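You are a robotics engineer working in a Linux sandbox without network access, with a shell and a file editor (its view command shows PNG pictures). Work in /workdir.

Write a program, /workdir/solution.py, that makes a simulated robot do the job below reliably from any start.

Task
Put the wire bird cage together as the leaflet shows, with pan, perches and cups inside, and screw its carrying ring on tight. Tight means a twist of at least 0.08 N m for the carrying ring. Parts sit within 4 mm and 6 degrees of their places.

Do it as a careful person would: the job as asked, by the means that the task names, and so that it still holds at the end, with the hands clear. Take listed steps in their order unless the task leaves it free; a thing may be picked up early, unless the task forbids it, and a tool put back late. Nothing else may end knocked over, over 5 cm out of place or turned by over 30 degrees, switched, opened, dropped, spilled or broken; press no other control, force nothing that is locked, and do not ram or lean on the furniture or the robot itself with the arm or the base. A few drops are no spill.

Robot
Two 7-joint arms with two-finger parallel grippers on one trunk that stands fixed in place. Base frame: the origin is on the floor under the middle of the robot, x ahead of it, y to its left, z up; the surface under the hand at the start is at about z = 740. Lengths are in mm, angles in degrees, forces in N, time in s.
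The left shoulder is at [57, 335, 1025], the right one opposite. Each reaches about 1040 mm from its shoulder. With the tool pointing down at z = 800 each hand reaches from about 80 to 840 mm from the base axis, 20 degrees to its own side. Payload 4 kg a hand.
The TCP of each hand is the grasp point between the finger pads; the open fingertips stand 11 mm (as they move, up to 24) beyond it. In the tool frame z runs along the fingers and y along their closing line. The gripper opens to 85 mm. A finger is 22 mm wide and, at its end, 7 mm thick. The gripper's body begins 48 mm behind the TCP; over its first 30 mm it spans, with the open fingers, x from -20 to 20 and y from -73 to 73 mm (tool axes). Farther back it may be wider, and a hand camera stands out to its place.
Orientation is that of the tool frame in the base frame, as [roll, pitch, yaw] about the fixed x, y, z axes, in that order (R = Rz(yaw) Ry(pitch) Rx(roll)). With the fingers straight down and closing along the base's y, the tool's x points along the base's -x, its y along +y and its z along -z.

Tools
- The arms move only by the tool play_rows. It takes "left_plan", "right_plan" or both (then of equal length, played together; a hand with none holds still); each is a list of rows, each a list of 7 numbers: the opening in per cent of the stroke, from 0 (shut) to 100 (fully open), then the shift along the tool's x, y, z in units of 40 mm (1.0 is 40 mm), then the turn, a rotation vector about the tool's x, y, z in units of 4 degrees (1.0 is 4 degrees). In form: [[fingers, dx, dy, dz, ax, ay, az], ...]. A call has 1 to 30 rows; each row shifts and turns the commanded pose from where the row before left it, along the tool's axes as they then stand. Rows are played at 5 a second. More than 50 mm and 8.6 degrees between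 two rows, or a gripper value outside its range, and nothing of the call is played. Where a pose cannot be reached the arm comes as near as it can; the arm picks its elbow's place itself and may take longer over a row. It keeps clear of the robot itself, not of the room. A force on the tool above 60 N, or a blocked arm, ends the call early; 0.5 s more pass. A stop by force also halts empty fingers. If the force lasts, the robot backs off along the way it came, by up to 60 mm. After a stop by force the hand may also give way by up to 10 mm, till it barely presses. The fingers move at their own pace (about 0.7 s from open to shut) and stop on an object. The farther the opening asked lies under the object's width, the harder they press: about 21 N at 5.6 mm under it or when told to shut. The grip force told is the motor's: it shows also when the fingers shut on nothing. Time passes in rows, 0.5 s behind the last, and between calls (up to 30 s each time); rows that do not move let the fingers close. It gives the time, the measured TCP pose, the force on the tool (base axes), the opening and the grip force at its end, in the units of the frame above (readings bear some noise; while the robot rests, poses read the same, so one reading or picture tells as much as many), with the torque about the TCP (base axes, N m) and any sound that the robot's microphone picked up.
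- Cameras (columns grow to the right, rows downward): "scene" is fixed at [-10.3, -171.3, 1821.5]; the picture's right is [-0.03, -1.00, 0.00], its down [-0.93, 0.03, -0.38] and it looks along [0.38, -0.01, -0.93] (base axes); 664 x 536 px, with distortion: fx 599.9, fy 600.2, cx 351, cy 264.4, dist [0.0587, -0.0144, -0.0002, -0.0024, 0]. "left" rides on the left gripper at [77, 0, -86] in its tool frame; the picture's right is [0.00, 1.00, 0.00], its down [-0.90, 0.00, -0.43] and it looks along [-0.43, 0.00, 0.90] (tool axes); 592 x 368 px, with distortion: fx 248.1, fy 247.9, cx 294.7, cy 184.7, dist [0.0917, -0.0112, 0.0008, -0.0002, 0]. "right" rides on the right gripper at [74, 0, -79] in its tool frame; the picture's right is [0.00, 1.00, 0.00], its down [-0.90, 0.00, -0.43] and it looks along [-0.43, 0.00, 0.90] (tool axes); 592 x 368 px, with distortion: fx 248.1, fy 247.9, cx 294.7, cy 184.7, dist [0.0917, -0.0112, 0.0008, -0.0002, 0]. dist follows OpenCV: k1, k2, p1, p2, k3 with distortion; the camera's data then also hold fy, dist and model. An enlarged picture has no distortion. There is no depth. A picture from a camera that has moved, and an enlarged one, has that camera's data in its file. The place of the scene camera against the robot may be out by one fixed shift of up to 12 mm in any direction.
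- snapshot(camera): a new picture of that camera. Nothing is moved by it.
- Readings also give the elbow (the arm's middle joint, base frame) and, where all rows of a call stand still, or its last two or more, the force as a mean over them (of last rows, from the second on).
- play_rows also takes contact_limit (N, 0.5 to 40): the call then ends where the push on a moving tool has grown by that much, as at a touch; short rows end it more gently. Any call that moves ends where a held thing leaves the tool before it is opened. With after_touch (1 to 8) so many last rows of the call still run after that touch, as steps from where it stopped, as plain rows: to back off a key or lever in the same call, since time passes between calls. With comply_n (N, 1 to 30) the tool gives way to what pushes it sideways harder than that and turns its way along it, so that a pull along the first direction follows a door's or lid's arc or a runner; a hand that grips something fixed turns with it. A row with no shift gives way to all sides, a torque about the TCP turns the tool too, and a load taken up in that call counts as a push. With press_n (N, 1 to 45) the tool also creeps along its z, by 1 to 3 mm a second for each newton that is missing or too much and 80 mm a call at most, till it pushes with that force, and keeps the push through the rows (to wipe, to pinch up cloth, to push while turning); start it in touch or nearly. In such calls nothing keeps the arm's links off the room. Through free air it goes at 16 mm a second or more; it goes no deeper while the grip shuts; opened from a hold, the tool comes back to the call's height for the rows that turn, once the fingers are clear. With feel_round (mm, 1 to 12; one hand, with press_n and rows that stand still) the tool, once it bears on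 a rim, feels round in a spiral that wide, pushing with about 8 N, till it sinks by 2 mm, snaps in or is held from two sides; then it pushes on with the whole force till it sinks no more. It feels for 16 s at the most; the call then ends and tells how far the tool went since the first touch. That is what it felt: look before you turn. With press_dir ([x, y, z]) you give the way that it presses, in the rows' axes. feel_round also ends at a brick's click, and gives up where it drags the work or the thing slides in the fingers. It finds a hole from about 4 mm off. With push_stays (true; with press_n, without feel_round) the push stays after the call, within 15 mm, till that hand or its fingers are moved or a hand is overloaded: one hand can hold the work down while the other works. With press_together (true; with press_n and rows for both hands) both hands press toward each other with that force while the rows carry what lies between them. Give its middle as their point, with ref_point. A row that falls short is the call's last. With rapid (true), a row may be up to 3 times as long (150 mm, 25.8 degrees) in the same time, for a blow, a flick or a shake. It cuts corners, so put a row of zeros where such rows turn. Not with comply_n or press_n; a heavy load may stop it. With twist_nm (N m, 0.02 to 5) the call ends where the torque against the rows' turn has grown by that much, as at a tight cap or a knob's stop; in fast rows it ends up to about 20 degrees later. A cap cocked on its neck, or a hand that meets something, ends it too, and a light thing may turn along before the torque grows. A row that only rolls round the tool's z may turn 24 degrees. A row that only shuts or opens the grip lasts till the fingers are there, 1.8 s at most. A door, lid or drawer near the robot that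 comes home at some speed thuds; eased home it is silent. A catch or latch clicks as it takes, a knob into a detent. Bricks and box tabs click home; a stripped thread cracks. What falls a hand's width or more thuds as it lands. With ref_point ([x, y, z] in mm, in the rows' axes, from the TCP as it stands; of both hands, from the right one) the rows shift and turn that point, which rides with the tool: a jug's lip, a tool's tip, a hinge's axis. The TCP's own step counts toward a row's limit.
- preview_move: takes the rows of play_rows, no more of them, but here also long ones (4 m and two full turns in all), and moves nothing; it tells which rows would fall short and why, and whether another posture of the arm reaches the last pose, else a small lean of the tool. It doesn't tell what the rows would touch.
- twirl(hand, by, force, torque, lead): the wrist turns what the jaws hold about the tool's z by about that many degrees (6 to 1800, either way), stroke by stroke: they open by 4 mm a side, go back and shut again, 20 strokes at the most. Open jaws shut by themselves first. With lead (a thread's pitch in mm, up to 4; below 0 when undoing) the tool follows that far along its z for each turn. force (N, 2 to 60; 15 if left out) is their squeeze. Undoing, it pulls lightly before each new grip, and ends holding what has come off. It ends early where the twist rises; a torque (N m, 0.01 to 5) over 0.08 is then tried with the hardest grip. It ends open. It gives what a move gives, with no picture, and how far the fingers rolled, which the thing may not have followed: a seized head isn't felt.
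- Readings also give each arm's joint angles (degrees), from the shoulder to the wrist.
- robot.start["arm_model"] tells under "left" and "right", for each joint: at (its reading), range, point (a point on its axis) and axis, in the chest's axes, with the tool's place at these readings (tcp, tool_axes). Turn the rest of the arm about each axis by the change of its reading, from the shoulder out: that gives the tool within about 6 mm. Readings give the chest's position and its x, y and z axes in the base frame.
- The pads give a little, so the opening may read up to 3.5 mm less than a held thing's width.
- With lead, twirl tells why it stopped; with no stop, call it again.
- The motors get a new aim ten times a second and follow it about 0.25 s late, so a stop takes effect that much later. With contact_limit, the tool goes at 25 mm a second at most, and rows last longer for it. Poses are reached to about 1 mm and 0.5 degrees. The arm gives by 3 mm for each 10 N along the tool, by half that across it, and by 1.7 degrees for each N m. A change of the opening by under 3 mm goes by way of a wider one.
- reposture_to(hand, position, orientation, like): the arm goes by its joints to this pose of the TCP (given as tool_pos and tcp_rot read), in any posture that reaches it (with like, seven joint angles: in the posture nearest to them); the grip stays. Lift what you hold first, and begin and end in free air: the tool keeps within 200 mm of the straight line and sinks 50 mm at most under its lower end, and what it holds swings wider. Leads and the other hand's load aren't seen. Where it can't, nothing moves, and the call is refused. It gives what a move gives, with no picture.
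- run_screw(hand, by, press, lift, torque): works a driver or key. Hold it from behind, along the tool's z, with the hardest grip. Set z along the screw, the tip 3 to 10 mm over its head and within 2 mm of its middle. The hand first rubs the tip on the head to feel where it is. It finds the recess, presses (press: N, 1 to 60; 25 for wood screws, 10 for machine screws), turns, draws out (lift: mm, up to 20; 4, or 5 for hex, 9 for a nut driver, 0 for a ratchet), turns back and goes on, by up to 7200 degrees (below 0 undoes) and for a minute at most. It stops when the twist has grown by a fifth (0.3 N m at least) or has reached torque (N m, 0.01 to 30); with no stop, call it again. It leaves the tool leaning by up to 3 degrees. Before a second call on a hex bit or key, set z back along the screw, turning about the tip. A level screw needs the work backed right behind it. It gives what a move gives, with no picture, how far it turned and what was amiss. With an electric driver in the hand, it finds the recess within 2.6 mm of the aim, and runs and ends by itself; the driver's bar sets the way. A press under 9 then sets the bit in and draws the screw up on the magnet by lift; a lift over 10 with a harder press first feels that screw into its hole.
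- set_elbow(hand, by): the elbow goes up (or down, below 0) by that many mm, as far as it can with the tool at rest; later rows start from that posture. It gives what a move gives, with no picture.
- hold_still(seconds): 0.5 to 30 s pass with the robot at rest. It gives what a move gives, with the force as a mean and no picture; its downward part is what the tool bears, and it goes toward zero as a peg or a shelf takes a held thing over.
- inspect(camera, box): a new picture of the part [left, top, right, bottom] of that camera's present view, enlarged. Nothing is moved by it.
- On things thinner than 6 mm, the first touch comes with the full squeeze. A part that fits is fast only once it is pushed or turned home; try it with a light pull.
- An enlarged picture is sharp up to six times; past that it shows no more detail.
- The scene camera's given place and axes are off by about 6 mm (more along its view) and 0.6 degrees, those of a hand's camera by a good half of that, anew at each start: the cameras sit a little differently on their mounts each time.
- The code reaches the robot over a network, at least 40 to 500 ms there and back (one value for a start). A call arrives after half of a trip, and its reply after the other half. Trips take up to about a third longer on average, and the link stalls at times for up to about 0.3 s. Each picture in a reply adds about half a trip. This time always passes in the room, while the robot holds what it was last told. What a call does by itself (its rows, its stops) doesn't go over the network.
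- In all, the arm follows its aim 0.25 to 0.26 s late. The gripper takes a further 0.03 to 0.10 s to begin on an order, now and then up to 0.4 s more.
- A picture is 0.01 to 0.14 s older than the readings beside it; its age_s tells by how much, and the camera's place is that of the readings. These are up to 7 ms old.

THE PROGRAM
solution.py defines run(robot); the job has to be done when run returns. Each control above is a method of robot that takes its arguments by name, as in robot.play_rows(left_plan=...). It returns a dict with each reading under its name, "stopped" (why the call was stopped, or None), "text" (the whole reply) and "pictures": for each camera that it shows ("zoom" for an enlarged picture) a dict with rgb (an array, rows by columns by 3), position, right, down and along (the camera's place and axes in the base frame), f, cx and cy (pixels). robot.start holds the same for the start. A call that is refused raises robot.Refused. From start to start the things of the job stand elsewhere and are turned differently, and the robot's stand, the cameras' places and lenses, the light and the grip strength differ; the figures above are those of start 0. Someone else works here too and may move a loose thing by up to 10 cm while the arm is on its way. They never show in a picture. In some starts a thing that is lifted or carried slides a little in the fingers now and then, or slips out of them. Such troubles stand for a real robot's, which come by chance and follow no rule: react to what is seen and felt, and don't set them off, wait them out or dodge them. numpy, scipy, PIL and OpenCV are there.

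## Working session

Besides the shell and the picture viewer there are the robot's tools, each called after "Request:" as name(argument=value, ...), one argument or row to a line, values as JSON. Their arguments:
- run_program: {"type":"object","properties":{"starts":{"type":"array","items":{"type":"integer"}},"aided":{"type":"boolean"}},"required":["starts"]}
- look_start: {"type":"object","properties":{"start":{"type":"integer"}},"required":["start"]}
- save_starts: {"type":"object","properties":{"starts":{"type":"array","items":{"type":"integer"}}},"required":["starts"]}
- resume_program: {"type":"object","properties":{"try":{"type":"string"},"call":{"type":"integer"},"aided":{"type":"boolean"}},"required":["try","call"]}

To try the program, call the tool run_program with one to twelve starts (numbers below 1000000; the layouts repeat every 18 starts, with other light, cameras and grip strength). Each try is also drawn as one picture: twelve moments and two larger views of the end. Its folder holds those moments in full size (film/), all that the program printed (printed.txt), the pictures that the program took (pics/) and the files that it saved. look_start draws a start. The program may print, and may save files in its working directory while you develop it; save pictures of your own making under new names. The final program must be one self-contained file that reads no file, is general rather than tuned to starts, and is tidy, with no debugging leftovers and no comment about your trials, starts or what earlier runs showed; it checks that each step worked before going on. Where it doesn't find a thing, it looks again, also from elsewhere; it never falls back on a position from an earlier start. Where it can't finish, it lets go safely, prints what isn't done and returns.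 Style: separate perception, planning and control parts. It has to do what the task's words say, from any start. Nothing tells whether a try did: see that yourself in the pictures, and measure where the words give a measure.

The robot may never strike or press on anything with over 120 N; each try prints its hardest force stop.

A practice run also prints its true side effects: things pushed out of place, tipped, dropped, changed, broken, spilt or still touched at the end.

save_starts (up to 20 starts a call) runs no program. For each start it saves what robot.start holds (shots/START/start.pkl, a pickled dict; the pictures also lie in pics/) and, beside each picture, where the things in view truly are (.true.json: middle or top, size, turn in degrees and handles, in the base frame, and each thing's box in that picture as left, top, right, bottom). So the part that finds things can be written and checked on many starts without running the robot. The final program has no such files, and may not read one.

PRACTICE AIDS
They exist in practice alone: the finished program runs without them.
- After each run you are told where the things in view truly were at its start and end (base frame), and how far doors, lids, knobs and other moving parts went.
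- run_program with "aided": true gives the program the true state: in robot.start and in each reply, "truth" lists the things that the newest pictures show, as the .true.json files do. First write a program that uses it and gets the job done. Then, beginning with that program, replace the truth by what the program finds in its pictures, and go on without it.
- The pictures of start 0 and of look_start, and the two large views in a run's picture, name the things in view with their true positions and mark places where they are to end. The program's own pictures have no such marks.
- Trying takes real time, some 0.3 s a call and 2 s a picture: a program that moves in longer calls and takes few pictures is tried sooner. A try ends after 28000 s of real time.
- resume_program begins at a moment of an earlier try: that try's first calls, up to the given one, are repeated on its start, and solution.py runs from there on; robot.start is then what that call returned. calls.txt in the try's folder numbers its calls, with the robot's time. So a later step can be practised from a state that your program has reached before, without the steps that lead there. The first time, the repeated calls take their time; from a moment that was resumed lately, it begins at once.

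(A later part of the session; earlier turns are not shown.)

```bash
cd /workdir; cat src/e_planning.py
```

```text
# ----------------------------------------------------------------------------
# Planning: what an arm reaches, and free ways for a hand
# ----------------------------------------------------------------------------

DOWN = frame(np.diag([-1.0, 1.0, -1.0]))
LINK_RADIUS = 50.0
MARGIN = 20.0


class Reach:
    """An arm seen as shoulder, elbow and wrist."""

    def __init__(self, model, chest):
        points = carry(chest, model["point"])
        self.shoulder = points[1]
        self.upper, self.fore = np.linalg.norm(points[3] - points[1]), np.linalg.norm(points[5] - points[3])
        self.hand = np.linalg.norm(carry(chest, model["tcp"]) - points[5])
        tool = chest[:3, :3] @ np.array(model["tool_axes"]).T
        self.roll_sign = np.sign(tool[:, 2] @ chest[:3, :3] @ model["axis"][6])
        self.roll_zero = model["at"][6] + self.roll_sign * heading((points[5] - points[3]) @ tool)
        self.most_bend, self.most_roll = model["range"][5][1], model["range"][6][1]

    def joints(self, pose, raised=Z):
        """The elbow and the wrist, with the elbow swung toward `raised`."""
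        wrist = carry(pose, [0, 0, -self.hand])
        span = np.linalg.norm(wrist - self.shoulder)
        line = (wrist - self.shoulder) / span
        along = min((self.upper ** 2 - self.fore ** 2 + span ** 2) / (2 * span), self.upper)
        aside = unit(raised - line * (raised @ line)) * np.sqrt(self.upper ** 2 - along ** 2)
        return self.shoulder + along * line + aside, wrist

    def roll(self, pose, raised=Z):
        """The angle of the last joint."""
        elbow, wrist = self.joints(pose, raised)
        return wrapped(self.roll_zero - self.roll_sign * heading((wrist - elbow) @ pose[:3, :3]))

    def strain(self, pose):
        """0 for an easy pose, about 1 near a joint's limit and infinite beyond."""
        elbow, wrist = self.joints(pose)
        span, full = np.linalg.norm(wrist - self.shoulder), self.upper + self.fore
        bend = angle_between(wrist - elbow, pose[:3, 2])
        excess = np.array([(span - 0.85 * full) / (0.125 * full), (0.48 * full - span) / (0.13 * full),
                           (bend - self.most_bend + 22) / 18, (35 - bend) / 23, (230 - wrist[0]) / 150])
        return np.inf if excess.max() > 1 else (np.maximum(excess, 0) ** 2).sum()

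    def effort(self, pose):
        """The strain, and more where the last joint nears the end of its range."""
        return self.strain(pose) + max(abs(self.roll(pose)) - 135, 0) / 30


def between(start, end, shares, whole_turns=0):
    """Poses on the way: the tool's axis swings straight over while the tool rolls about it."""
    swing = unit(np.cross(start[:3, 2], end[:3, 2])) * angle_between(start[:3, 2], end[:3, 2])
    roll = heading(end[:3, 0] @ (turn(swing, 1) @ start)[:3, :3]) + 360 * whole_turns
    return [frame((turn(swing, share) @ start @ turn(Z, roll * share))[:3, :3],
                  start[:3, 3] + share * (end[:3, 3] - start[:3, 3])) for share in shares]


def stride(start, end, whole_turns=0, step=45.0, angle=8.0):
    """Poses a row apart from `start` to `end`, setting off and arriving gently."""
    distance, turned = apart(start, between(start, end, [0.05], whole_turns)[0])
    rows = 20 * max(distance / step, turned / angle)
    for count in itertools.count(1):
        ramp = np.arange(1.0, count + 1)
        lengths = np.minimum(np.minimum(ramp, ramp[::-1]) ** 1.5 / 5, 1)
        if lengths.sum() >= rows:
            return between(start, end, np.cumsum(lengths) / lengths.sum(), whole_turns)


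def limb(start, end):
    """An arm's link as an obstacle."""
    along = unit(end - start)
    across = unit(np.cross(along, Z + 0.01 * Y))
    return (frame(np.c_[across, np.cross(along, across), along], start),
            Shape(boxes=[centred(LINK_RADIUS, LINK_RADIUS, (0, np.linalg.norm(end - start)))]))


def clearance(points, obstacles, table, enough=60.0):
    """The least distance, up to `enough`, from points to the table and to (pose, shape) obstacles."""
    least = min(points[:, 2].min() - table, enough)
    for pose, shape in obstacles:
        local = carry(inverse(pose), points)
        near = np.all((local > shape.low - enough) & (local < shape.high + enough), axis=1)
        if near.any():
            least = min(least, shape.distance(local[near]))
    return least


class Mover:
    """A hand with its load among obstacles. `skin` holds their outer points in the tool frame."""

    def __init__(self, reach, skin, obstacles, table):
        self.reach, self.skin, self.obstacles, self.table = reach, skin, obstacles, table

    def room(self, pose):
        forearm = np.linspace(*self.reach.joints(pose), 8)
        return min(clearance(carry(pose, self.skin), self.obstacles, self.table),
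                   clearance(forearm, self.obstacles, self.table, 60 + LINK_RADIUS) - LINK_RADIUS)

    def turns(self, start, end, raised):
        """The whole turns to add on the way so that the last joint stays within its range."""
        def final_roll(turns):
            poses = between(start, end, np.linspace(0, 1, 13), turns)
            rolls = np.unwrap([self.reach.roll(pose, raised) for pose in poses], period=360)
            return abs(rolls[-1]) + 0.1 * abs(rolls[-1] - rolls[0])
        return min((0, -1, 1), key=final_roll)

    def stopovers(self, pose):
        """Free poses above `pose` and nearer to the arm's easy reach."""
        easy = self.reach.shoulder + (330, -np.sign(self.reach.shoulder[1]) * 100, 0)
        inward = unit((easy - pose[:3, 3]) * (1, 1, 0))
        poses = (shift(*(inward * back + Z * rise)) @ pose
                 for rise, back in itertools.product((0, 30, 70, 130, 200, 280), (0, 60, 140, 240)) if rise or back)
        most_roll = max(abs(self.reach.roll(pose)) + 5, 160)
        return [pose for pose in poses if np.isfinite(self.reach.strain(pose))
                and abs(self.reach.roll(pose)) < most_roll and self.room(pose) > MARGIN]

    def passes(self, start, end, turns):
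        """Whether a leg is in reach and keeps its margin, which may be less near a tight end."""
        poses = stride(start, end, turns, 30, 10)
        if not all(np.isfinite(self.reach.strain(pose)) for pose in poses[1:]):
            return False
        ends = [(pose[:3, 3], self.room(pose) - 1.5) for pose in (start, end)]
        return all(self.room(pose) > min(MARGIN, *(room + 0.1 * np.linalg.norm(pose[:3, 3] - at) for at, room in ends))
                   for pose in poses[::2] + poses[1::2])

    def way(self, start, goal, raised):
        """Legs (end pose, whole turns) of the quickest free way from `start` to `goal`, or None."""
        turns = self.turns(start, goal, raised)
        if self.passes(start, goal, turns):
            return [(goal, turns)]
        outward, inward = [start, *self.stopovers(start)], [*self.stopovers(goal), goal]
        poses = outward + inward
        places, late = np.array([pose[:3, 3] for pose in poses]), np.arange(len(poses)) >= len(outward)
        turning = len(stride(start, frame(goal[:3, :3], start[:3, 3]), turns))
        lengths = np.linalg.norm(places[:, None] - places, axis=-1) / 45
        costs = 3 + 0.3 * lengths + np.maximum(lengths, turning * (late[:, None] != late))
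        costs[late[:, None] & ~late] = 0
        free = {}
        while len(free) < 400:
            previous = dijkstra(costs, indices=0, return_predecessors=True)[1]
            if previous[-1] < 0:
                break
            path = [len(poses) - 1]
            while path[0]:
                path.insert(0, previous[path[0]])
            legs = [(a, b, turns * int(late[a] != late[b])) for a, b in zip(path, path[1:])]
            for a, b, leg_turns in legs:
                if (a, b) not in free:
                    free[a, b] = self.passes(poses[a], poses[b], leg_turns)
                costs[a, b] *= free[a, b]
            if all(free[a, b] for a, b, _ in legs):
                return [(poses[b], leg_turns) for _, b, leg_turns in legs]
        return None


def gaze(mount, target, bearing, elevation, distance):
    """The tool pose whose camera looks at `target` from that direction, with the fingers above its line of sight."""
    outward = shift(*target) @ turn(Z, bearing) @ turn(Y, -elevation) @ shift(distance)
    return outward @ frame(np.c_[-Y, Z, -X]) @ inverse(mount)


# ----------------------------------------------------------------------------
# Planning: how each kind of part is held and set in
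# ----------------------------------------------------------------------------

@dataclass(eq=False)
class Recipe:
    """Poses are in the part's frame, seats in the base's."""
    shape: Shape
    places: list            # for each place in the cage, the seats that fill it
    stances: list           # turns that leave the part looking the same
    grips: list             # pairs of a tool pose and its price
    width: float            # of the part between the fingers
    opening: float          # of the fingers on their way to and from the part
    entry: float            # height over the seat at which the cage begins to guide the part
    spots: list             # the points that have to be lined up
    slack: tuple            # how the part may sit askew in the fingers
    play: float             # how closely it has to be lined up
    watched: bool = False   # whether the other hand's camera has to guide it
    aside: float = 0.0      # how far the hand steps aside so as not to see the part edge-on


def spins(count):
    return [turn(Z, 360 * k / count) for k in range(count)]


def wall_seat(quarter):
    return turn(Z, 90 * quarter) @ shift(0, -WALL_AT[1 - quarter % 2], FLOOR_Z)


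def wall_recipe(shape, quarters):
    half = shape.high[0] - WIRE
    grips = [(shift(z=WALL_HEIGHT - 6) @ flip @ turn(Y, tilt) @ DOWN @ shift(z=-9), tilt / 100)
             for flip in spins(2) for tilt in (0, 15, 30, 45)]
    return Recipe(shape, [[wall_seat(quarter)] for quarter in quarters], [SAME], grips, 2.8, 28,
                  POST_TOP - FLOOR_Z, [(-half, 0, 0), (half, 0, 0)], (2.5, 2, 2.5, 1.5, 2, 0.7), 0.75, True, 55)


def cup_recipe(ringed_seat):
    places = [[ringed_seat @ shift(x, HOLDER_Y, HOLDER_Z + 1 - CUP_STEP) @ turn(Z, yaw) for yaw in (90, -90)]
              for x in (-HOLDER_X, HOLDER_X)]
    grip = shift(z=CUP_HEIGHT - 10 + fingertip(2 * CUP_RADIUS) - 2) @ DOWN
    return Recipe(CUP, places, spins(24), [(grip, 0)], 2 * CUP_RADIUS, 56, CUP_STEP, [(0, 0, 0)],
                  (2, 0.7, 2, 1, 3, 0), 0.9)


LYING = turn(X, 90)
ROOF_SEAT = shift(z=POST_TOP - 6)

PAN_RECIPE = Recipe(PAN, [[shift(z=FLOOR_Z) @ spin for spin in spins(2)]], spins(2),
                    [(shift(0, PAN_HALF[1] - 0.5, PAN_HEIGHT + 10) @ flip @ DOWN @ shift(-20), 0) for flip in spins(2)],
                    2.5, 28, POST_TOP - FLOOR_Z, [(-88, -58, 9), (88, -58, 9)], (2, 2, 2, 2.5, 2, 1), 0.9, watched=True)
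LONG_RECIPE = wall_recipe(LONG_WALL, (0, 2))
DOOR_RECIPE = wall_recipe(DOOR_WALL, (1, 3))
RINGED_RECIPE = wall_recipe(RINGED_WALL, (1, 3))
PERCH_RECIPE = Recipe(PERCH, [[shift(x, 0, FLOOR_Z + PERCH_Z) @ spin @ LYING for spin in spins(2)]
                              for x in (-HOOK_X, HOOK_X)], [SAME, turn(Y, 180)],
                      [(inverse(LYING) @ turn(Z, 90) @ DOWN @ shift(z=-12), 0)], 10, 28,
                      POST_TOP - FLOOR_Z - PERCH_Z + 5, [(0, 0, -67), (0, 0, 67)], (2, 0.7, 2, 0.1, 2.5, 0.7), 0.9)
ROOF_RECIPE = Recipe(ROOF, [[ROOF_SEAT @ spin for spin in spins(2)]], spins(2),
                     [(shift(z=60 + fingertip(2 * HUB_RADIUS) - 1) @ spin @ DOWN, 0) for spin in spins(12)],
                     2 * HUB_RADIUS, 50, 6, [(-105, -75, 0), (105, 75, 0), (-105, 75, 0), (105, -75, 0)],
                     (2, 0.7, 2, 1, 2, 2), 0.7, watched=True)


RING_RECIPE = Recipe(RING, [[ROOF_SEAT @ shift(z=HUB_TOP) @ spin for spin in spins(24)]], spins(2),
                     [(shift(z=NUT_HEIGHT + 3 + fingertip(4)) @ DOWN, 0)], 4.4, 36, STUD_TOP - HUB_TOP, [(0, 0, 0)],
                     (2, 0.5, 1, 0.7, 3, 0.5), 0.7)
```

```bash
cd /workdir; cat src/f_control.py src/g_cell.py
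```

```text
# ----------------------------------------------------------------------------
# Control: moving an arm, and looking through its camera
# ----------------------------------------------------------------------------

STIFF = 30.0    # rows that would give way only at this force run straighter than plain ones


class Trouble(Exception):
    """A step did not go as planned."""


def camera_frame(picture):
    return frame(np.c_[picture["right"], picture["down"], picture["along"]], picture["position"])


class Arm:
    """One arm with its gripper and camera. `load` is the held part's shape and `grip` its pose in the tool frame."""

    def __init__(self, robot, side):
        start = robot.start
        self.robot, self.side, self.other = robot, side, None
        self.reach = Reach(start["arm_model"][side], frame(np.array(start["chest axes"]).T, start["chest position"]))
        self.read(start)
        self.lens = start["pictures"][side]
        stated = inverse(self.pose) @ camera_frame(self.lens)
        self.mount = frame(Rotation.from_matrix(stated[:3, :3]).as_matrix(), stated[:3, 3])
        self.aim, self.opening, self.load, self.grip = self.pose, FULL_GAP, None, SAME

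    def read(self, reply):
        def reading(name):
            return np.array(reply[f"{self.side}_{name}"], float)
        axes = Rotation.from_euler("xyz", reading("tcp_rot"), degrees=True).as_matrix()
        self.pose, self.elbow = frame(axes, reading("tool_pos")), reading("elbow")
        self.force, self.moment, self.gap = reading("wrist_force"), reading("moment"), float(reading("finger_gap"))
        self.joints = reading("joint angles")

    def call(self, control, **arguments):
        try:
            reply = getattr(self.robot, control)(**arguments)
        except self.robot.Refused as refusal:
            raise Trouble(f"{control} was refused: {refusal}") from refusal
        for arm in (self, self.other):
            if f"{arm.side}_tool_pos" in reply:
                arm.read(reply)
        return reply

    def play(self, poses, opening=None, **options):
        """Moves through poses, one a row. Returns why the arm stopped early, or None."""
        self.opening = self.opening if opening is None else float(np.clip(opening, 0, FULL_GAP))
        steps = (to_twist(inverse(a) @ b) / [40, 40, 40, 4, 4, 4] for a, b in zip([self.aim, *poses], poses))
        rows = [[100 * self.opening / FULL_GAP, *map(float, step)] for step in steps]
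        stopped = None
        while rows and not stopped:
            stopped = self.call("play_rows", **{f"{self.side}_plan": rows[:30]}, **options)["stopped"]
            rows = rows[30:]
        distance, angle = apart(self.pose, poses[-1])
        self.aim = self.pose if stopped or distance > 4 or angle > 1.5 else poses[-1]
        return stopped

    def follow(self, legs, opening=None):
        """Moves through free air along legs of (end pose, whole turns)."""
        poses = [self.aim]
        for end, turns in legs:
            if turns or max(apart(poses[-1], end)) > 0.05:
                poses += stride(poses[-1], end, turns)
        stopped = self.play(poses[1:] or poses, opening)
        distance, angle = apart(self.pose, poses[-1])
        if stopped or distance > 12 or angle > 5:
            raise Trouble(f"the {self.side} hand ended {distance:.0f} mm and {angle:.0f} degrees short: {stopped}")

    def go(self, goal, opening=None):
        self.follow([(goal, 0)], opening)

    def nudge(self, goal, points, tolerance):
        """Brings points of the tool frame over their places at `goal`, as near as the arm's finest steps allow."""
        for attempt in range(8):
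            errors = carry(goal, points) - carry(self.pose, points)
            turned = apart(self.pose, goal)[1] > 0.8 or abs(errors - errors.mean(0))[:, :2].max() > 0.45
            aside = np.linalg.norm(errors[:, :2], axis=1).max()
            if not turned and aside < tolerance + 0.05 * attempt and abs(errors[:, 2].mean()) < 1:
                break
            self.aim = self.pose
            self.play(stride(self.pose, goal if turned else shift(*errors.mean(0)) @ self.pose), comply_n=STIFF)

    def slide(self, way, opening=None):
        """Moves straight by `way` at a moderate pace."""
        stopped = self.play(stride(self.aim, shift(*way) @ self.aim, step=25), opening, comply_n=STIFF)
        if stopped:
            raise Trouble(f"the {self.side} hand was stopped: {stopped}")

    def feel(self, way, force):
        """Moves straight by `way` until the push has grown by `force`. Returns whether it touched."""
        shares = np.linspace(0, 1, 2 + int(np.linalg.norm(way) / 6))[1:]
        poses = between(self.aim, shift(*way) @ self.aim, shares)
        return self.play(poses, comply_n=STIFF, contact_limit=force) is not None

    def press(self, force, poses, **options):
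        """Pushes straight down with `force` while going through poses."""
        downward = [float(part) for part in -self.pose[2, :3]]
        stopped = self.play(poses, press_n=force, press_dir=downward, **options)
        self.aim = self.pose
        return stopped

    def fingers(self, opening):
        self.play([self.aim], opening)

    def window(self, points, margin):
        """The box of the camera's picture that holds the points, enlarged six times at most."""
        local = carry(inverse(self.pose @ self.mount), points)
        flat = np.clip(local[:, :2] / np.maximum(local[:, 2:], 20), -1.5, 1.5)
        squared, (k1, k2) = (flat ** 2).sum(1, keepdims=True), self.lens["dist"][:2]
        pixels = flat * (1 + k1 * squared + k2 * squared ** 2) * self.lens["f"] + (self.lens["cx"], self.lens["cy"])
        border = margin * self.lens["f"] / max(local[:, 2].mean(), 20)
        size = np.array(self.lens["rgb"].shape[1::-1])
        low, high = np.clip(pixels.min(0) - border, 0, size), np.clip(pixels.max(0) + border, 0, size)
        half = size / 2 * np.clip(((high - low) / size).max(), 1 / 6, 1)
        middle = np.clip((low + high) / 2, half, size - half)
        return [int(round(edge)) for edge in (*(middle - half), *(middle + half))]

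    def look(self, points, margin=10):
        """An enlarged view of the points."""
        picture = self.call("inspect", camera=self.side, box=self.window(points, margin))["pictures"]["zoom"]
        hands = [(arm.pose, hand_shape(round(arm.gap))) for arm in (self, self.other)]
        return View(picture, self.pose @ self.mount, hands)

    def calibrate(self):
        """Finds how the camera sits on the hand from its view of the open fingers."""
        view = self.look(carry(self.pose, PADS.corners), 5)
        view.screens = []
        fit = locate([view], PADS, self.pose, leeway((3, 3, 3, 0.35, 0.35, 0.35), self.mount))
        if fit.quality > 0.75:
            self.mount = inverse(fit.pose) @ view.pose
        return fit.quality > 0.75

    def skin(self, opening=None):
        """The outer points of the hand and its load, in the tool frame."""
        hand = hand_shape(round(self.gap if opening is None else opening)).skin
        return hand if self.load is None else np.vstack([hand, carry(self.grip, self.load.skin)])

    def obstacles(self, pose=None):
        """The hand, its load and its links, as the other arm has to avoid them."""
        pose = self.pose if pose is None else pose
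        elbow, wrist = self.reach.joints(pose, self.elbow - self.reach.shoulder)
        held = [] if self.load is None else [(pose @ self.grip, self.load)]
        return [(pose, hand_shape(round(self.gap))), limb(elbow, wrist), limb(self.reach.shoulder, elbow), *held]


# ----------------------------------------------------------------------------
# Control: both arms among the things on the table
# ----------------------------------------------------------------------------

GOOD_FIT = 0.65


class Lost(Trouble):
    """A thing is not where it was last seen."""

    def __init__(self, thing):
        super().__init__(f"the {thing.name} is not where it was")
        thing.pose = None


@dataclass(eq=False)
class Thing:
    """`pose` is None while the thing is held or lost; `seat` is its frame in the base's once it is fitted."""
    name: str
    shape: Shape
    pose: np.ndarray = None
    seat: np.ndarray = None


def resting(pose, aside, height, tilt, yaw):
    """The leeway of a thing that rests at about that pose."""
    return leeway((aside, aside, height, tilt, tilt, yaw), frame(pose[:3, :3].T))


class Cell:
    """The arms and what is known of the things around them."""

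    def __init__(self, robot):
        self.arms = left, right = Arm(robot, "left"), Arm(robot, "right")
        left.other, right.other = right, left
        self.table = 740.0
        self.base = Thing("base", BASE)
        self.things = [self.base]

    def obstacles(self, but=None):
        return [(thing.pose, thing.shape) for thing in self.things if thing is not but and thing.pose is not None]

    def set_base(self, pose):
        self.base.pose = pose
        for thing in self.things:
            if thing.seat is not None:
                thing.pose = pose @ thing.seat

    def mover(self, arm, more=(), but=None, opening=None):
        return Mover(arm.reach, arm.skin(opening), self.obstacles(but) + list(more), self.table)

    def way(self, arm, goal):
        return self.mover(arm, arm.other.obstacles()).way(arm.pose, goal, arm.elbow - arm.reach.shoulder)

    def travel(self, arm, goal, opening=None):
        """Takes a hand to a pose by a free way, sending the other one aside if need be."""
        crowded = Mover(arm.reach, arm.skin(), arm.other.obstacles(), 0).room(goal) < 20
        legs = None if crowded else self.way(arm, goal)
        if legs is None:
            self.park(arm.other)
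            legs = self.way(arm, goal)
        if legs is None:
            raise Trouble(f"there is no free way for the {arm.side} hand")
        arm.follow(legs, opening)

    def park(self, arm):
        """Moves a hand up and out to its own side."""
        side = np.sign(arm.reach.shoulder[1])
        for ahead, out in ((400, 470), (330, 600), (480, 380)):
            spot = level(ahead, side * out, self.table + 350, heading(arm.pose[:3, 1]) - 90) @ DOWN
            legs = self.way(arm, spot)
            if legs is not None:
                return arm.follow(legs)
        raise Trouble(f"the {arm.side} hand cannot make room")

    def face(self, arm, target, distances, elevations, liking=lambda outward: 0, other_at=(), spots=()):
        """Takes a hand to where its camera sees `target` and the `spots`.

        `liking` prices the direction from the target to the camera; `other_at` are poses that the other hand has to stay free to take.
        """
        options = []
        for distance, elevation, bearing in itertools.product(distances, elevations, range(0, 360, 12)):
            pose = gaze(arm.mount, target, bearing, elevation, distance)
            cost = (arm.reach.effort(pose) + liking(-(pose @ arm.mount)[:3, 2])
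                    + np.dot(apart(arm.pose, pose), (0.0005, 0.002))
                    + 0.02 * abs(elevation - elevations[0]) + 0.003 * abs(distance - distances[0]))
            if np.isfinite(cost):
                options.append((cost, pose))
        mover = self.mover(arm, [solid for pose in other_at for solid in arm.other.obstacles(pose)])
        screens, points = arm.other.obstacles()[:3] if other_at else [], np.array([target, *spots])

        def serves(pose):
            eye = (pose @ arm.mount)[:3, 3]
            hidden = (shape.hides(carry(inverse(at), points), carry(inverse(at), eye)).any() for at, shape in screens)
            return mover.room(pose) > 35 and not any(hidden)

        poses = (pose for _, pose in sorted(options, key=lambda option: option[0]) if serves(pose))
        for pose in itertools.islice(poses, 4):
            if not other_at:
                return self.travel(arm, pose, FULL_GAP)
            legs = self.way(arm, pose)
            if legs is not None:
                return arm.follow(legs, FULL_GAP)
        raise Trouble(f"the {arm.side} hand has no place to look from")

    def refine(self, arm, thing, play):
        """Takes a close look at a thing and corrects its pose."""
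        view = arm.look(carry(thing.pose, thing.shape.corners), 14)
        fit = locate([view], thing.shape, thing.pose, play, self.obstacles(thing))
        if fit.quality < GOOD_FIT:
            raise Lost(thing)
        thing.pose = fit.pose

    def find_base(self, views, more=()):
        """Corrects the base's pose from views that show it."""
        for play in (resting(self.base.pose, 1.5, 1, 0.2, 0.6), resting(self.base.pose, 5, 1.5, 0.3, 2.5)):
            fit = locate(views, BASE, self.base.pose, play, [*self.obstacles(self.base), *more])
            if fit.quality >= GOOD_FIT:
                return self.set_base(fit.pose)
        raise Lost(self.base)

    def find_load(self, arm, views, play):
        """Corrects how a part lies in the hand from views that show it."""
        for scale in (1, 3):
            fit = locate(views, arm.load, arm.pose @ arm.grip, play * scale, self.obstacles())
            if fit.quality >= GOOD_FIT:
                arm.grip = inverse(arm.pose) @ fit.pose
                return
        raise Trouble(f"the part in the {arm.side} hand cannot be made out")
```

```bash
cd /workdir; cat src/h_job.py dev/x5.py dev/x3.py
```

```text
# ----------------------------------------------------------------------------
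# The job
# ----------------------------------------------------------------------------

STANDOFF, POISE = 60.0, 26.0


class Job:
    """Picks the parts up and sets them into the cage."""

    def __init__(self, cell):
        self.cell = cell

    def free_seats(self, recipe):
        taken = [thing.seat for thing in self.cell.things if thing.seat is not None]
        return [seat for place in recipe.places for seat in place
                if all(np.linalg.norm(other[:3, 3] - seat[:3, 3]) > 10 for other in taken)]

    def hover(self, recipe, seat):
        """The height over a seat at which a part is clear of the cage."""
        return max(POST_TOP - (carry(seat, recipe.shape.corners)[:, 2].min()), recipe.entry) + 22

    def seat_effort(self, arm, recipe, seat, grip):
        pose = self.cell.base.pose @ seat @ grip
        return max(arm.reach.effort(shift(z=height) @ pose) for height in (0, self.hover(recipe, seat)))

    def pick_effort(self, arm, recipe, part, pose):
        effort = max(arm.reach.effort(pose), arm.reach.strain(shift(z=STANDOFF) @ pose))
        if not np.isfinite(effort):
            return np.inf
        mover = self.cell.mover(arm, but=part, opening=recipe.opening)
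        room = min(mover.room(shift(z=height) @ pose) for height in (0, POISE))
        return effort + 3 * np.exp(-room / 4) if room > 0.5 else np.inf

    def choose(self, recipe, part, seats):
        """The easiest arm, stance, grip and seat for a part."""
        options = []
        for arm, (grip, price) in itertools.product(self.cell.arms, recipe.grips):
            ends = [(self.seat_effort(arm, recipe, seat, grip), seat) for seat in seats]
            ends = [(effort, seat, arm.reach.roll(self.cell.base.pose @ seat @ grip))
                    for effort, seat in ends if np.isfinite(effort)]
            for stance in recipe.stances if ends else ():
                pick = part.pose @ stance @ grip
                cost, roll = price + self.pick_effort(arm, recipe, part, pick), arm.reach.roll(pick)
                options += [(cost + effort + abs(roll - last_roll) / 500, arm, stance, grip, seat)
                            for effort, seat, last_roll in ends]
        cost, *choice = min(options, key=lambda option: option[0], default=[np.inf])
        if not np.isfinite(cost):
            raise Trouble(f"no hand can take the {part.name} to its place")
        return choice

    def pick(self, arm, recipe, part, grip):
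        cell = self.cell
        above = [shift(z=STANDOFF) @ part.pose @ grip @ shift(y=side * recipe.aside) for side in (-1, 1)]
        cell.travel(arm, min(above, key=arm.reach.strain), FULL_GAP)
        cell.refine(arm, part, resting(part.pose, 3, 2, 1, 2))
        goal = part.pose @ grip
        arm.aim = arm.pose
        arm.play(stride(arm.pose, shift(z=POISE) @ goal, step=25), recipe.opening, comply_n=STIFF)
        arm.nudge(shift(z=POISE) @ goal, [(0, 0, 15)], 1.5)
        if arm.feel(goal[:3, 3] - arm.pose[:3, 3], 4):
            raise Trouble(f"the fingers met something on the way to the {part.name}")
        arm.fingers(0)
        if abs(arm.gap - recipe.width) > max(1.5, 0.15 * recipe.width):
            raise Trouble(f"the fingers did not close on the {part.name}")
        arm.load, arm.grip = part.shape, inverse(arm.pose) @ part.pose
        part.pose = None
        arm.slide(Z * 45)

    def measure(self, arm, recipe):
        """Looks how the held part and the base lie."""
        cell, held = self.cell, arm.pose @ arm.grip
        part_points, base_points = carry(held, recipe.shape.corners), carry(cell.base.pose, BASE.corners)
        if recipe.watched:
            part_view = base_view = arm.other.look(np.vstack([part_points, base_points]))
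        else:
            part_view, base_view = arm.look(part_points), arm.look(base_points)
        cell.find_load(arm, [part_view], leeway(recipe.slack, inverse(arm.grip)))
        cell.find_base([base_view], [(arm.pose @ arm.grip, recipe.shape)])

    def triangulate(self, arm, recipe, seat):
        """Measures the part against the base in close views from two sides."""
        cell, watcher = self.cell, arm.other
        held, entry = arm.pose @ arm.grip, cell.base.pose @ seat @ shift(z=recipe.entry)

        def close_views():
            return [watcher.look([carry(held, spot), carry(entry, spot)], 25) for spot in recipe.spots]

        views = close_views()
        self.post_watcher(arm, recipe, seat, unlike=-(watcher.pose @ watcher.mount)[:3, 2])
        views += close_views()
        cell.find_load(arm, views, leeway((2, 2, 2, 0.6, 0.6, 0.6)))
        cell.find_base(views, [(arm.pose @ arm.grip, recipe.shape)])

    def line_up(self, arm, recipe, seat, height, tolerance):
        goal = shift(z=height) @ self.cell.base.pose @ seat @ inverse(arm.grip)
        arm.nudge(goal, carry(arm.grip, recipe.spots), tolerance)

    def height_over(self, arm, seat):
        return (arm.pose @ arm.grip)[2, 3] - (self.cell.base.pose @ seat)[2, 3]

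    def post_watcher(self, arm, recipe, seat, unlike=None):
        """Brings the other hand to where it sees the part enter, if it can from well beside the direction `unlike`."""
        place = self.cell.base.pose @ seat
        facing, entry = heading(place[:3, 0]), place @ shift(z=recipe.entry + 5)

        def liking(outward):
            sameness = 0 if unlike is None else max(32 - angle_between(outward, unlike), 0) / 5
            return (abs(wrapped(heading(outward) - facing, 180)) / 45 - 1.2) ** 2 + sameness

        elevations = (22, 28, 35) if recipe.shape is ROOF else (35, 42, 28, 20)
        self.cell.face(arm.other, entry[:3, 3], (350, 320, 390, 430), elevations, liking,
                       [arm.pose, place @ inverse(arm.grip)], carry(entry, recipe.spots))

    def lower(self, arm, recipe, seat):
        """Takes a lined-up part down to its seat. Returns whether it got there."""
        down = -self.cell.base.pose[:3, 2]
        inside = max(recipe.entry - 12, 1) if recipe.entry > 100 else 1
        touched = arm.feel(down * (self.height_over(arm, seat) - inside), 3)
        if touched and recipe.watched and self.height_over(arm, seat) > recipe.entry - 4:
            say("felt at", to_twist(inverse(self.cell.base.pose @ seat) @ arm.pose @ arm.grip))
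            arm.press(4, [arm.aim] * 3, feel_round=3)
        if recipe.entry > 100:
            if self.height_over(arm, seat) > recipe.entry - 5:
                return False
            arm.slide(down * (self.height_over(arm, seat) - 22))
            arm.feel(down * (self.height_over(arm, seat) - 2), 6)
        arm.press(4, [arm.aim] * 6)
        say("landed", to_twist(inverse(self.cell.base.pose @ seat) @ arm.pose @ arm.grip), arm.force)
        return self.height_over(arm, seat) < 2.5

    def set_in(self, arm, recipe, part, seat):
        cell, hover = self.cell, self.hover(recipe, seat)
        cell.travel(arm, shift(z=hover) @ cell.base.pose @ seat @ inverse(arm.grip))
        if recipe.watched:
            self.post_watcher(arm, recipe, seat)
        height = recipe.entry + 7 if recipe.watched else hover - 12
        for attempt in range(4):
            self.measure(arm, recipe)
            if recipe.watched:
                self.line_up(arm, recipe, seat, height, 2)
                self.triangulate(arm, recipe, seat)
            self.line_up(arm, recipe, seat, height, recipe.play)
            if self.lower(arm, recipe, seat):
                break
            say("stuck", to_twist(inverse(cell.base.pose @ seat) @ arm.pose @ arm.grip))
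            arm.slide(Z * (height - self.height_over(arm, seat)))
        else:
            raise Trouble(f"the {part.name} does not go in")
        arm.fingers(recipe.width + (6 if recipe.shape is CUP else 20))
        arm.load, part.seat = None, seat
        cell.set_base(cell.base.pose)
        arm.slide(Z * max(cell.base.pose[2, 3] + POST_TOP + (60 if recipe.watched else 100) - arm.pose[2, 3], 45))

    def check(self, arm, recipe, part):
        cell = self.cell
        if recipe.watched:
            arm = arm.other
        views = [arm.look(np.vstack([carry(part.pose, part.shape.corners), carry(cell.base.pose, BASE.corners)]))]
        cell.find_base(views)
        if not recipe.watched:
            views.append(arm.look(carry(part.pose, part.shape.corners)))
        fit = locate(views, part.shape, part.pose, resting(part.pose, 1.5, 2, 1, 1), cell.obstacles(part))
        say("check", part.name, round(fit.quality, 2), to_twist(inverse(part.pose) @ fit.pose))

    def fit(self, recipe, part):
        arm, stance, grip, seat = self.choose(recipe, part, self.free_seats(recipe))
        part.pose = part.pose @ stance
        self.pick(arm, recipe, part, grip)
        self.set_in(arm, recipe, part, seat)
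        self.check(arm, recipe, part)
def run(robot):
    robot = Spy(robot); cell = Cell(robot); seed(cell, robot.start["truth"]); say("cal", [a.calibrate() for a in cell.arms])
    job = Job(cell); roof = get(cell, ROOF)[0]; ring = get(cell, RING)[0]
    job.fit(ROOF_RECIPE, roof); say("roof done", robot.last["time_s"])
    recipe = RING_RECIPE
    arm, stance, grip, seat = job.choose(recipe, ring, recipe.places[0])
    ring.pose = ring.pose @ stance
    job.pick(arm, recipe, ring, grip)
    def cost(seat): return max(abs(arm.reach.roll(cell.base.pose @ seat @ turn(Z, -a) @ grip)) for a in (0, 60, 120, 180))
    seat = min(recipe.places[0], key=cost)
    cell.travel(arm, shift(z=30) @ cell.base.pose @ seat @ inverse(arm.grip))
    v = arm.look(carry(arm.pose @ arm.grip, RING.corners), 25)
    cell.find_load(arm, [v], leeway(recipe.slack, inverse(arm.grip)))
    w = arm.look(carry(roof.pose, ROOF.corners))
    fit = locate([w, v], ROOF, roof.pose, resting(roof.pose, 2, 1.5, .3, .7), [(arm.pose @ arm.grip, RING)])
    say("roof seen", fit.quality, to_twist(inverse(roof.pose) @ fit.pose), "grip", to_twist(arm.grip @ grip))
    cell.set_base(fit.pose @ inverse(roof.seat))
    cell.face(arm.other, (roof.pose @ shift(z=90))[:3, 3], (260, 300), (20, 28), other_at=[arm.pose @ turn(Z, a) for a in range(0, 181, 45)])
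    def peek(tag):
        p = carry(roof.pose, [(0, 0, 70), (0, 0, 110)]); vv = arm.other.look(p, 15); cv2.imwrite(f"peek_{tag}.png", vv.rgb[::-1, ::-1, ::-1])
    job.line_up(arm, recipe, seat, 15, .7); peek("00")
    say("hit", arm.feel(-Z * 14, 3), job.height_over(arm, seat))
    arm.press(5, [arm.aim] * 6); say("pressed", job.height_over(arm, seat), arm.force, arm.moment); peek("01")
    def about(a): return arm.aim @ arm.grip @ turn(Z, -a) @ inverse(arm.grip)
    for k in range(14):
        stopped = arm.press(5, [about(a) for a in range(10, 181, 10)], twist_nm=0.15)
        say("stroke", k, round(job.height_over(arm, seat), 2), arm.force, arm.moment, arm.gap, (stopped or "")[:90])
        if k % 2 == 0 or stopped: peek(f"{k+2:02d}")
        if stopped: break
        arm.fingers(50); arm.play([about(-a) for a in range(20, 181, 20)]); arm.fingers(0)
    for k in range(4):
        stopped = arm.press(5, [about(a) for a in (2, 4, 4, 4)])
        say("more", round(job.height_over(arm, seat), 2), heading(arm.pose[:3, 0]), arm.force, arm.moment, stopped)
    arm.fingers(40); arm.load = None; arm.slide(Z * 70); peek("99")
def run(robot):
    robot = Spy(robot)
    if STATE: cell = restore(robot)
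    else:
        cell = Cell(robot); seed(cell, robot.start["truth"]); say("cal", [a.calibrate() for a in cell.arms])
    job = Job(cell)
    def loose(shape): return [t for t in get(cell, shape) if t.seat is None]
    for recipe in (PAN_RECIPE, LONG_RECIPE, DOOR_RECIPE, RINGED_RECIPE, PERCH_RECIPE, "cup", ROOF_RECIPE):
        if recipe == "cup": recipe = cup_recipe(get(cell, RINGED_WALL)[0].seat)
        for part in sorted(loose(recipe.shape), key=lambda t: -t.pose[0, 3]):
            job.fit(recipe, part); checkpoint(cell); say("done", part.name, _count["call"], robot.last["time_s"])
```

```bash
cd /workdir; cat dev/xcommon.py dev/hooks.py dev/mock.py dev/t3.py dev/all3.sh dev/build.sh dev/lg.sh dev/lib.py dev/layouts.py
```

```text
import base64, io
SHAPES = {"cage base": BASE, "tin pan": PAN, "cage roof": ROOF, "long cage wall": LONG_WALL, "ringed cage wall": RINGED_WALL,
          "cage door wall": DOOR_WALL, "wooden perch": PERCH, "blue feed cup": CUP, "carrying ring": RING}
_steps = [box((-210, 210), (-96 + 38 * i, 96), (0, 53 * (i + 1))) for i in range(5)]
TRUE_LEAFLET = Shape(boxes=_steps, bulk=_steps)
SHAPE_NAMES[id(TRUE_LEAFLET)] = "TRUE_LEAFLET"
def from_truth(truth):
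    out = []
    for t in truth:
        n = t["name"]; c = t["centre"]
        if n == "parts board":
            if t["size"][2] > 20: out.append(Thing("rack", RACK, level(c[0], c[1], 740, t["yaw"])))
            continue
        if n == "leaflet": out.append(Thing(n, TRUE_LEAFLET, level(c[0], c[1], 740, t["yaw"]))); continue
        sh = SHAPES[n]; R = level(*c, t["yaw"])
        if "wall" in n: R = R @ turn(X, -t["tilt"])
        if n == "wooden perch": R = R @ turn(X, 90)
        out.append(Thing(n, sh, R @ shift(*-sh.middle)))
    return out
def seed(cell, truth):
    for t in from_truth(truth):
        if t.shape is BASE: cell.base.pose = t.pose
        else: cell.things.append(t)
def get(cell, shape): return [t for t in cell.things if t.shape is shape]
def checkpoint(cell):
    """Saves the whole state; dev/resume.py embeds it."""
    named = {id(v): k for k, v in globals().items() if isinstance(v, (Shape, type))}
    class P(pickle.Pickler):
        def persistent_id(s, o): return "robot" if isinstance(o, Spy) else named.get(id(o)) if isinstance(o, Shape) else None
    def plain(o): return {k: v for k, v in vars(o).items() if k not in ("robot", "other", "reach", "lens", "held")}
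    state = dict(cell={k: v for k, v in vars(cell).items() if k not in ("arms", "things") and not isinstance(v, Thing)},
                 named={k: cell.things.index(v) for k, v in vars(cell).items() if isinstance(v, Thing)},
                 things=[vars(t) for t in cell.things],
                 arms=[(plain(a), vars(a.reach), {k: (np.zeros(v.shape[:2] + (0,)) if k == "rgb" else v) for k, v in a.lens.items()},
                        cell.things.index(a.held) if getattr(a, "held", None) else None) for a in cell.arms])
    with open(f"state_{_count['call']}.pkl", "wb") as f: P(f).dump(state)
    log("CHECKPOINT", _count["call"])
def restore(robot):
    class U(pickle.Unpickler):
        def persistent_load(s, k): return globals()[k]
    st = U(io.BytesIO(base64.b64decode(STATE))).load()
    _count["call"] = STATE_CALL
    cell = Cell.__new__(Cell); vars(cell).update(st["cell"])
    cell.things = []
    for d in st["things"]:
        t = Thing.__new__(Thing); vars(t).update(d); cell.things.append(t)
    for k, i in st["named"].items(): setattr(cell, k, cell.things[i])
    arms = []
    for d, r, lens, held in st["arms"]:
        a = Arm.__new__(Arm); vars(a).update(d); a.robot = robot; a.lens = lens; a.reach = Reach.__new__(Reach); vars(a.reach).update(r)
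        a.held = None if held is None else cell.things[held]; arms.append(a)
    arms[0].other, arms[1].other = arms[1], arms[0]; cell.arms = tuple(arms)
    return cell
STATE = None
# ---- development hooks (never part of the final program)
import os, pickle, time
np.set_printoptions(precision=2, suppress=True, linewidth=200)
_log = open("log.txt", "w", buffering=1)
_count = {"view": 0, "fit": 0, "call": 0}
SHAPE_NAMES = {id(v): k for k, v in list(globals().items()) if isinstance(v, Shape)}
def log(*a): print(*a, file=_log)
def say(*a): print(*a); log("##", *a)
class Spy:
    def __init__(s, robot):
        s.robot, s.start, s.Refused, s.last = robot, robot.start, robot.Refused, robot.start
        s.truth = {}
        s.note(robot.start)
    def note(s, r):
        if r.get("truth"): s.seen = r["truth"]
    def __getattr__(s, name):
        def call(**k):
            _count["call"] += 1
            try: r = getattr(s.robot, name)(**k)
            except s.Refused as e:
                log(_count["call"], name, "REFUSED", e); raise
            s.note(r)
            if "right_tool_pos" in r: s.last = r
            sides = [h for h in ("left", "right") if f"{h}_plan" in k or k.get("hand") == h]
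            short = {a: (len(b) if a.endswith("_plan") else b) for a, b in k.items()}
            extra = ""
            for h in sides:
                if f"{h}_tool_pos" in r:
                    extra += f" {h[0]} {r[h+'_tool_pos']} {r[h+'_tcp_rot']} F{r[h+'_wrist_force']} M{r[h+'_moment']} gap {r[h+'_finger_gap']} J{[round(j) for j in r[h+'_joint angles']]}"
            notes = [l for l in r["text"].split("\n") if l.strip() and not l.startswith(("time_s", "left_", "right_", "chest"))] if name not in ("inspect", "snapshot") else []
            log(_count["call"], r.get("time_s", ""), name, short, extra, "STOP " + str(r["stopped"]) if r.get("stopped") else "", " | ".join(notes)[:400])
            return r
        return call
_look, _locate = Arm.look, locate
def _spy_look(self, *a, **k):
    v = _look(self, *a, **k)
    v.name = f"v{_count['view']:03d}_c{_count['call']}{self.side[0]}"; _count["view"] += 1
    v.tool = self.pose
    return v
Arm.look = _spy_look
def dump_view(v):
    os.makedirs("views", exist_ok=True)
    name = getattr(v, "name", "x")
    if not os.path.exists(f"views/{name}.pkl"):
        hands = [(p, [g for g in range(90) if hand_shape(g) is sh][0]) for p, sh in v.screens]
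        pickle.dump(dict(png=cv2.imencode(".png", v.rgb)[1], f=v.focal, cx=v.centre[0] + .5, cy=v.centre[1] + .5, pose=v.pose, hands=hands, tool=getattr(v, "tool", None)), open(f"views/{name}.pkl", "wb"))
    return name
def locate(views, shape, guess, play, others=()):
    fit = _locate(views, shape, guess, play, others)
    n = _count["fit"]; _count["fit"] += 1
    what = SHAPE_NAMES.get(id(shape), "?")
    os.makedirs("fits", exist_ok=True)
    log(f"  fit {n} {what} q={fit.quality:.2f} n={sum(map(len, fit.traces))} {pstr(fit.pose)} moved {to_twist(inverse(guess) @ fit.pose)} {[getattr(v,'name','') for v in views]}")
    ims = [overlay(v, [(shape, fit.pose)], text=f"{n} {what} q{fit.quality:.2f} {getattr(v,'name','')}") for v in views]
    H = max(i.shape[0] for i in ims)
    cv2.imwrite(f"fits/{n:03d}_{what}.jpg", np.hstack([cv2.copyMakeBorder(i, 0, H - i.shape[0], 0, 0, 0) for i in ims]), [cv2.IMWRITE_JPEG_QUALITY, 88])
    pickle.dump(dict(views=[dump_view(v) for v in views], shape=what, guess=guess, play=play, pose=fit.pose, q=fit.quality, others=[(p, SHAPE_NAMES.get(id(sh))) for p, sh in others]), open(f"fits/{n:03d}.pkl", "wb"))
    return fit
# ideal robot for testing the planning alone
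from lib import *
import copy
SHAPE_NAMES={}; _count={'call':0}
VERB=False
def log(*a):
    if VERB: print(*a)
say=log
class Spy: pass
exec(open('/workdir/dev/xcommon.py').read())
def truth(s):
    seen={}
    for c in ['scene','right','left']:
        for t in json.load(open(f'/workdir/shots/{s}/pics/000_{c}.true.json'))['things']: seen[(t['name'],tuple(t['centre']))]=t
    return list(seen.values())
class Mock:
    class Refused(Exception): pass
    def __init__(s,n):
        s.start=pickle.load(open(f'/workdir/shots/{n}/start.pkl','rb')); s.d={k:v for k,v in s.start.items() if k.startswith(('left','right'))}
        s.T={h:frame(Rotation.from_euler('xyz',s.d[h+'_tcp_rot'],degrees=True).as_matrix(),s.d[h+'_tool_pos']) for h in('left','right')}
        ch=frame(np.array(s.start['chest axes']).T,s.start['chest position']); s.R={h:Reach(s.start['arm_model'][h],ch) for h in s.T}
        s.width=0; s.t=0; s.calls=0; s.worst=0
    def play_rows(s,left_plan=None,right_plan=None,**k):
        h='left' if left_plan else 'right'; rows=left_plan or right_plan; s.calls+=1
        for r in rows:
            s.T[h]=s.T[h]@from_twist(np.array(r[1:])*[40,40,40,4,4,4]); s.t+=.2
            assert np.linalg.norm(r[1:4])*40<=50 and np.linalg.norm(r[4:])*4<=(8.6 if abs(r[4])+abs(r[5])>1e-6 else 24),r
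        s.t+=.6
        if 'press_n' in k: s.T[h]=shift(z=-1)@s.T[h]
        s.d[h+'_tool_pos']=s.T[h][:3,3]; s.d[h+'_tcp_rot']=Rotation.from_matrix(s.T[h][:3,:3]).as_euler('xyz',degrees=True)
        s.d[h+'_elbow']=s.R[h].joints(s.T[h])[0]; s.d[h+'_finger_gap']=rows[-1][0]*.85 if rows[-1][0]>0 else s.width
        return dict(s.d,stopped=None,text='')
    def inspect(s,camera,box):
        s.t+=.3; s.calls+=1
        return dict(pictures={'zoom':dict(rgb=np.zeros((368,592,3),np.uint8),f=248,cx=296,cy=184)})
def locate(views,shape,guess,play,others=()): return Fit(guess,1.0)
import mock; from mock import *
import traceback
G=vars(mock); import lib; lib.locate=locate; lib.say=lib.log=log
for n in map(int,sys.argv[1:]) if len(sys.argv)>1 else range(18):
    t0=time.time(); r=Mock(n); cell=Cell(r); seed(cell,truth(n)); job=Job(cell); out=[]
    for t in cell.things:
        if t.shape is CUP and lean(t.pose)>10: t.pose=level(*t.pose[:2,3],740,0)
    def loose(shape): return [t for t in get(cell, shape) if t.seat is None]
    for recipe in (PAN_RECIPE, LONG_RECIPE, DOOR_RECIPE, RINGED_RECIPE, PERCH_RECIPE, "cup", ROOF_RECIPE):
        if recipe == "cup": recipe = cup_recipe(get(cell, RINGED_WALL)[0].seat)
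        for part in sorted(loose(recipe.shape), key=lambda t: -t.pose[0, 3]):
            r.width=recipe.width
            try:
                arm,st,g,se=job.choose(recipe,part,job.free_seats(recipe)); tag=f'{arm.side[0]}{180-lean(g) if recipe.watched else 0:.0f}'
                job.fit(recipe, part); out.append(part.name.split()[-2][:4]+':'+tag)
            except Trouble as e:
                out.append(f'[{part.name}: {e}]'); part.seat=job.free_seats(recipe)[0]; cell.set_base(cell.base.pose)
                for a in cell.arms: a.load=None
    print(n,' '.join(out),f't={r.t:.0f} calls={r.calls} cpu={time.time()-t0:.0f}',flush=True)
cd /workdir/dev; S=${1:-t3.py}
export OMP_NUM_THREADS=1 OPENBLAS_NUM_THREADS=1
(timeout 560 python3 $S 0 1 2 3 4 5 6 7 8 > /tmp/a.txt 2>&1 &  timeout 560 python3 $S 9 10 11 12 13 14 15 16 17 > /tmp/b.txt 2>&1; wait); cat /tmp/a.txt /tmp/b.txt
#!/bin/bash
# no args: the final program; with args: + dev hooks + given files
cd /workdir
if [ $# -eq 0 ]; then cat src/[a-z]_*.py > solution.py
else cat src/[a-z]_*.py dev/draw.py dev/hooks.py "$@" > solution.py; fi
python3 -c "
import ast;ast.parse(open('solution.py').read())" && python3 -m pyflakes solution.py 2>/dev/null; wc -l solution.py
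#!/bin/bash
# dev/lg.sh RUN [from] [to] : condensed log
f=$(ls /workdir/runs/$1*/log.txt)
grep -v " inspect " $f | sed -E 's/ +(left|right) joints allow a turn[^|]*//; s/play_rows //; s/_plan//; s/, .comply_n.: 30.0/,S/; s/contact_limit/cl/; s/\[.v[0-9]+_(c[0-9]+[lr]).*/\1/' | tr -d "'" | sed -n "${2:-1},${3:-\$}p" | cut -c1-${W:-210}
import sys,pickle,glob,time,os,json
for f in sorted(glob.glob('/workdir/src/[a-z]_*.py')): exec(compile(open(f).read(),f,'exec'))
exec(open('/workdir/dev/draw.py').read())
def sheet(ims,cols=3,out='a',scale=1):
    H=max(i.shape[0] for i in ims);W=max(i.shape[1] for i in ims)
    ims=[cv2.copyMakeBorder(i,0,H-i.shape[0],0,W-i.shape[1],0) for i in ims]
    while len(ims)%cols: ims.append(np.zeros_like(ims[0]))
    im=np.vstack([np.hstack(ims[i:i+cols]) for i in range(0,len(ims),cols)])
    if scale!=1: im=cv2.resize(im,None,fx=scale,fy=scale,interpolation=cv2.INTER_AREA)
    cv2.imwrite(f'/workdir/view/{out}.png',im)
NOM=frame(Rotation.from_rotvec([-19.98,-20.0,88.37],degrees=True).as_matrix(),[76.8,0,-86.1])
def oldv(run,pats,cam,mount=NOM):
    out=[]
    for p in pats:
        for f in sorted(glob.glob(f'/workdir/runs/{run}/{p}*.pkl')):
            d=pickle.load(open(f,'rb')); p_,R=d['tool'][cam]; T=frame(R,p_)
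            v=View(d,T@mount,[(T,hand_shape(85))]); v.name=os.path.basename(f)[:-4]; v.tool=T; out.append(v)
    return out
def load_view(run,name):
    d=pickle.load(open(glob.glob(f'/workdir/runs/{run}*/views/{name}.pkl')[0],'rb'))
    v=View(dict(rgb=cv2.imdecode(d['png'],1),f=d['f'],cx=d['cx'],cy=d['cy']),d['pose'],[(p,hand_shape({41:85,0:2}.get(g,g) if run.startswith('015') else g)) for p,g in d['hands']]); v.name=name; v.tool=d['tool']; return v
def load_fit(run,n):
    d=pickle.load(open(glob.glob(f'/workdir/runs/{run}*/fits/{n:03d}.pkl')[0],'rb'))
    d['views']=[load_view(run,v) for v in d['views']]; d['name']=d['shape']; d['shape']=globals()[d['shape']]
    d['others']=[(p,globals()[k]) for p,k in d['others'] if k in globals()]; return d
import json,glob
for s in range(18):
    seen={}
    for f in glob.glob(f'/workdir/shots/{s}/**/*.true.json',recursive=True):
        d=json.load(open(f))
        things=d if isinstance(d,list) else d.get('things',d)
        for t in things: seen[(t['name'],tuple(t['centre']))]=t
    ts=sorted(seen.values(),key=lambda t:t['name'])
    short={'blue feed cup':'cup','cage base':'BASE','cage roof':'roof','carrying ring':'ring','tin pan':'pan','parts board':'brd','leaflet':'leaf'}
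    print(s,' '.join(f"{short[t['name']]}({t['centre'][0]:.0f},{t['centre'][1]:.0f},{t['yaw']:.0f}{'' if not t.get('tilt') else ' t%d'%t['tilt']})" for t in ts if t['name'] in short))
```

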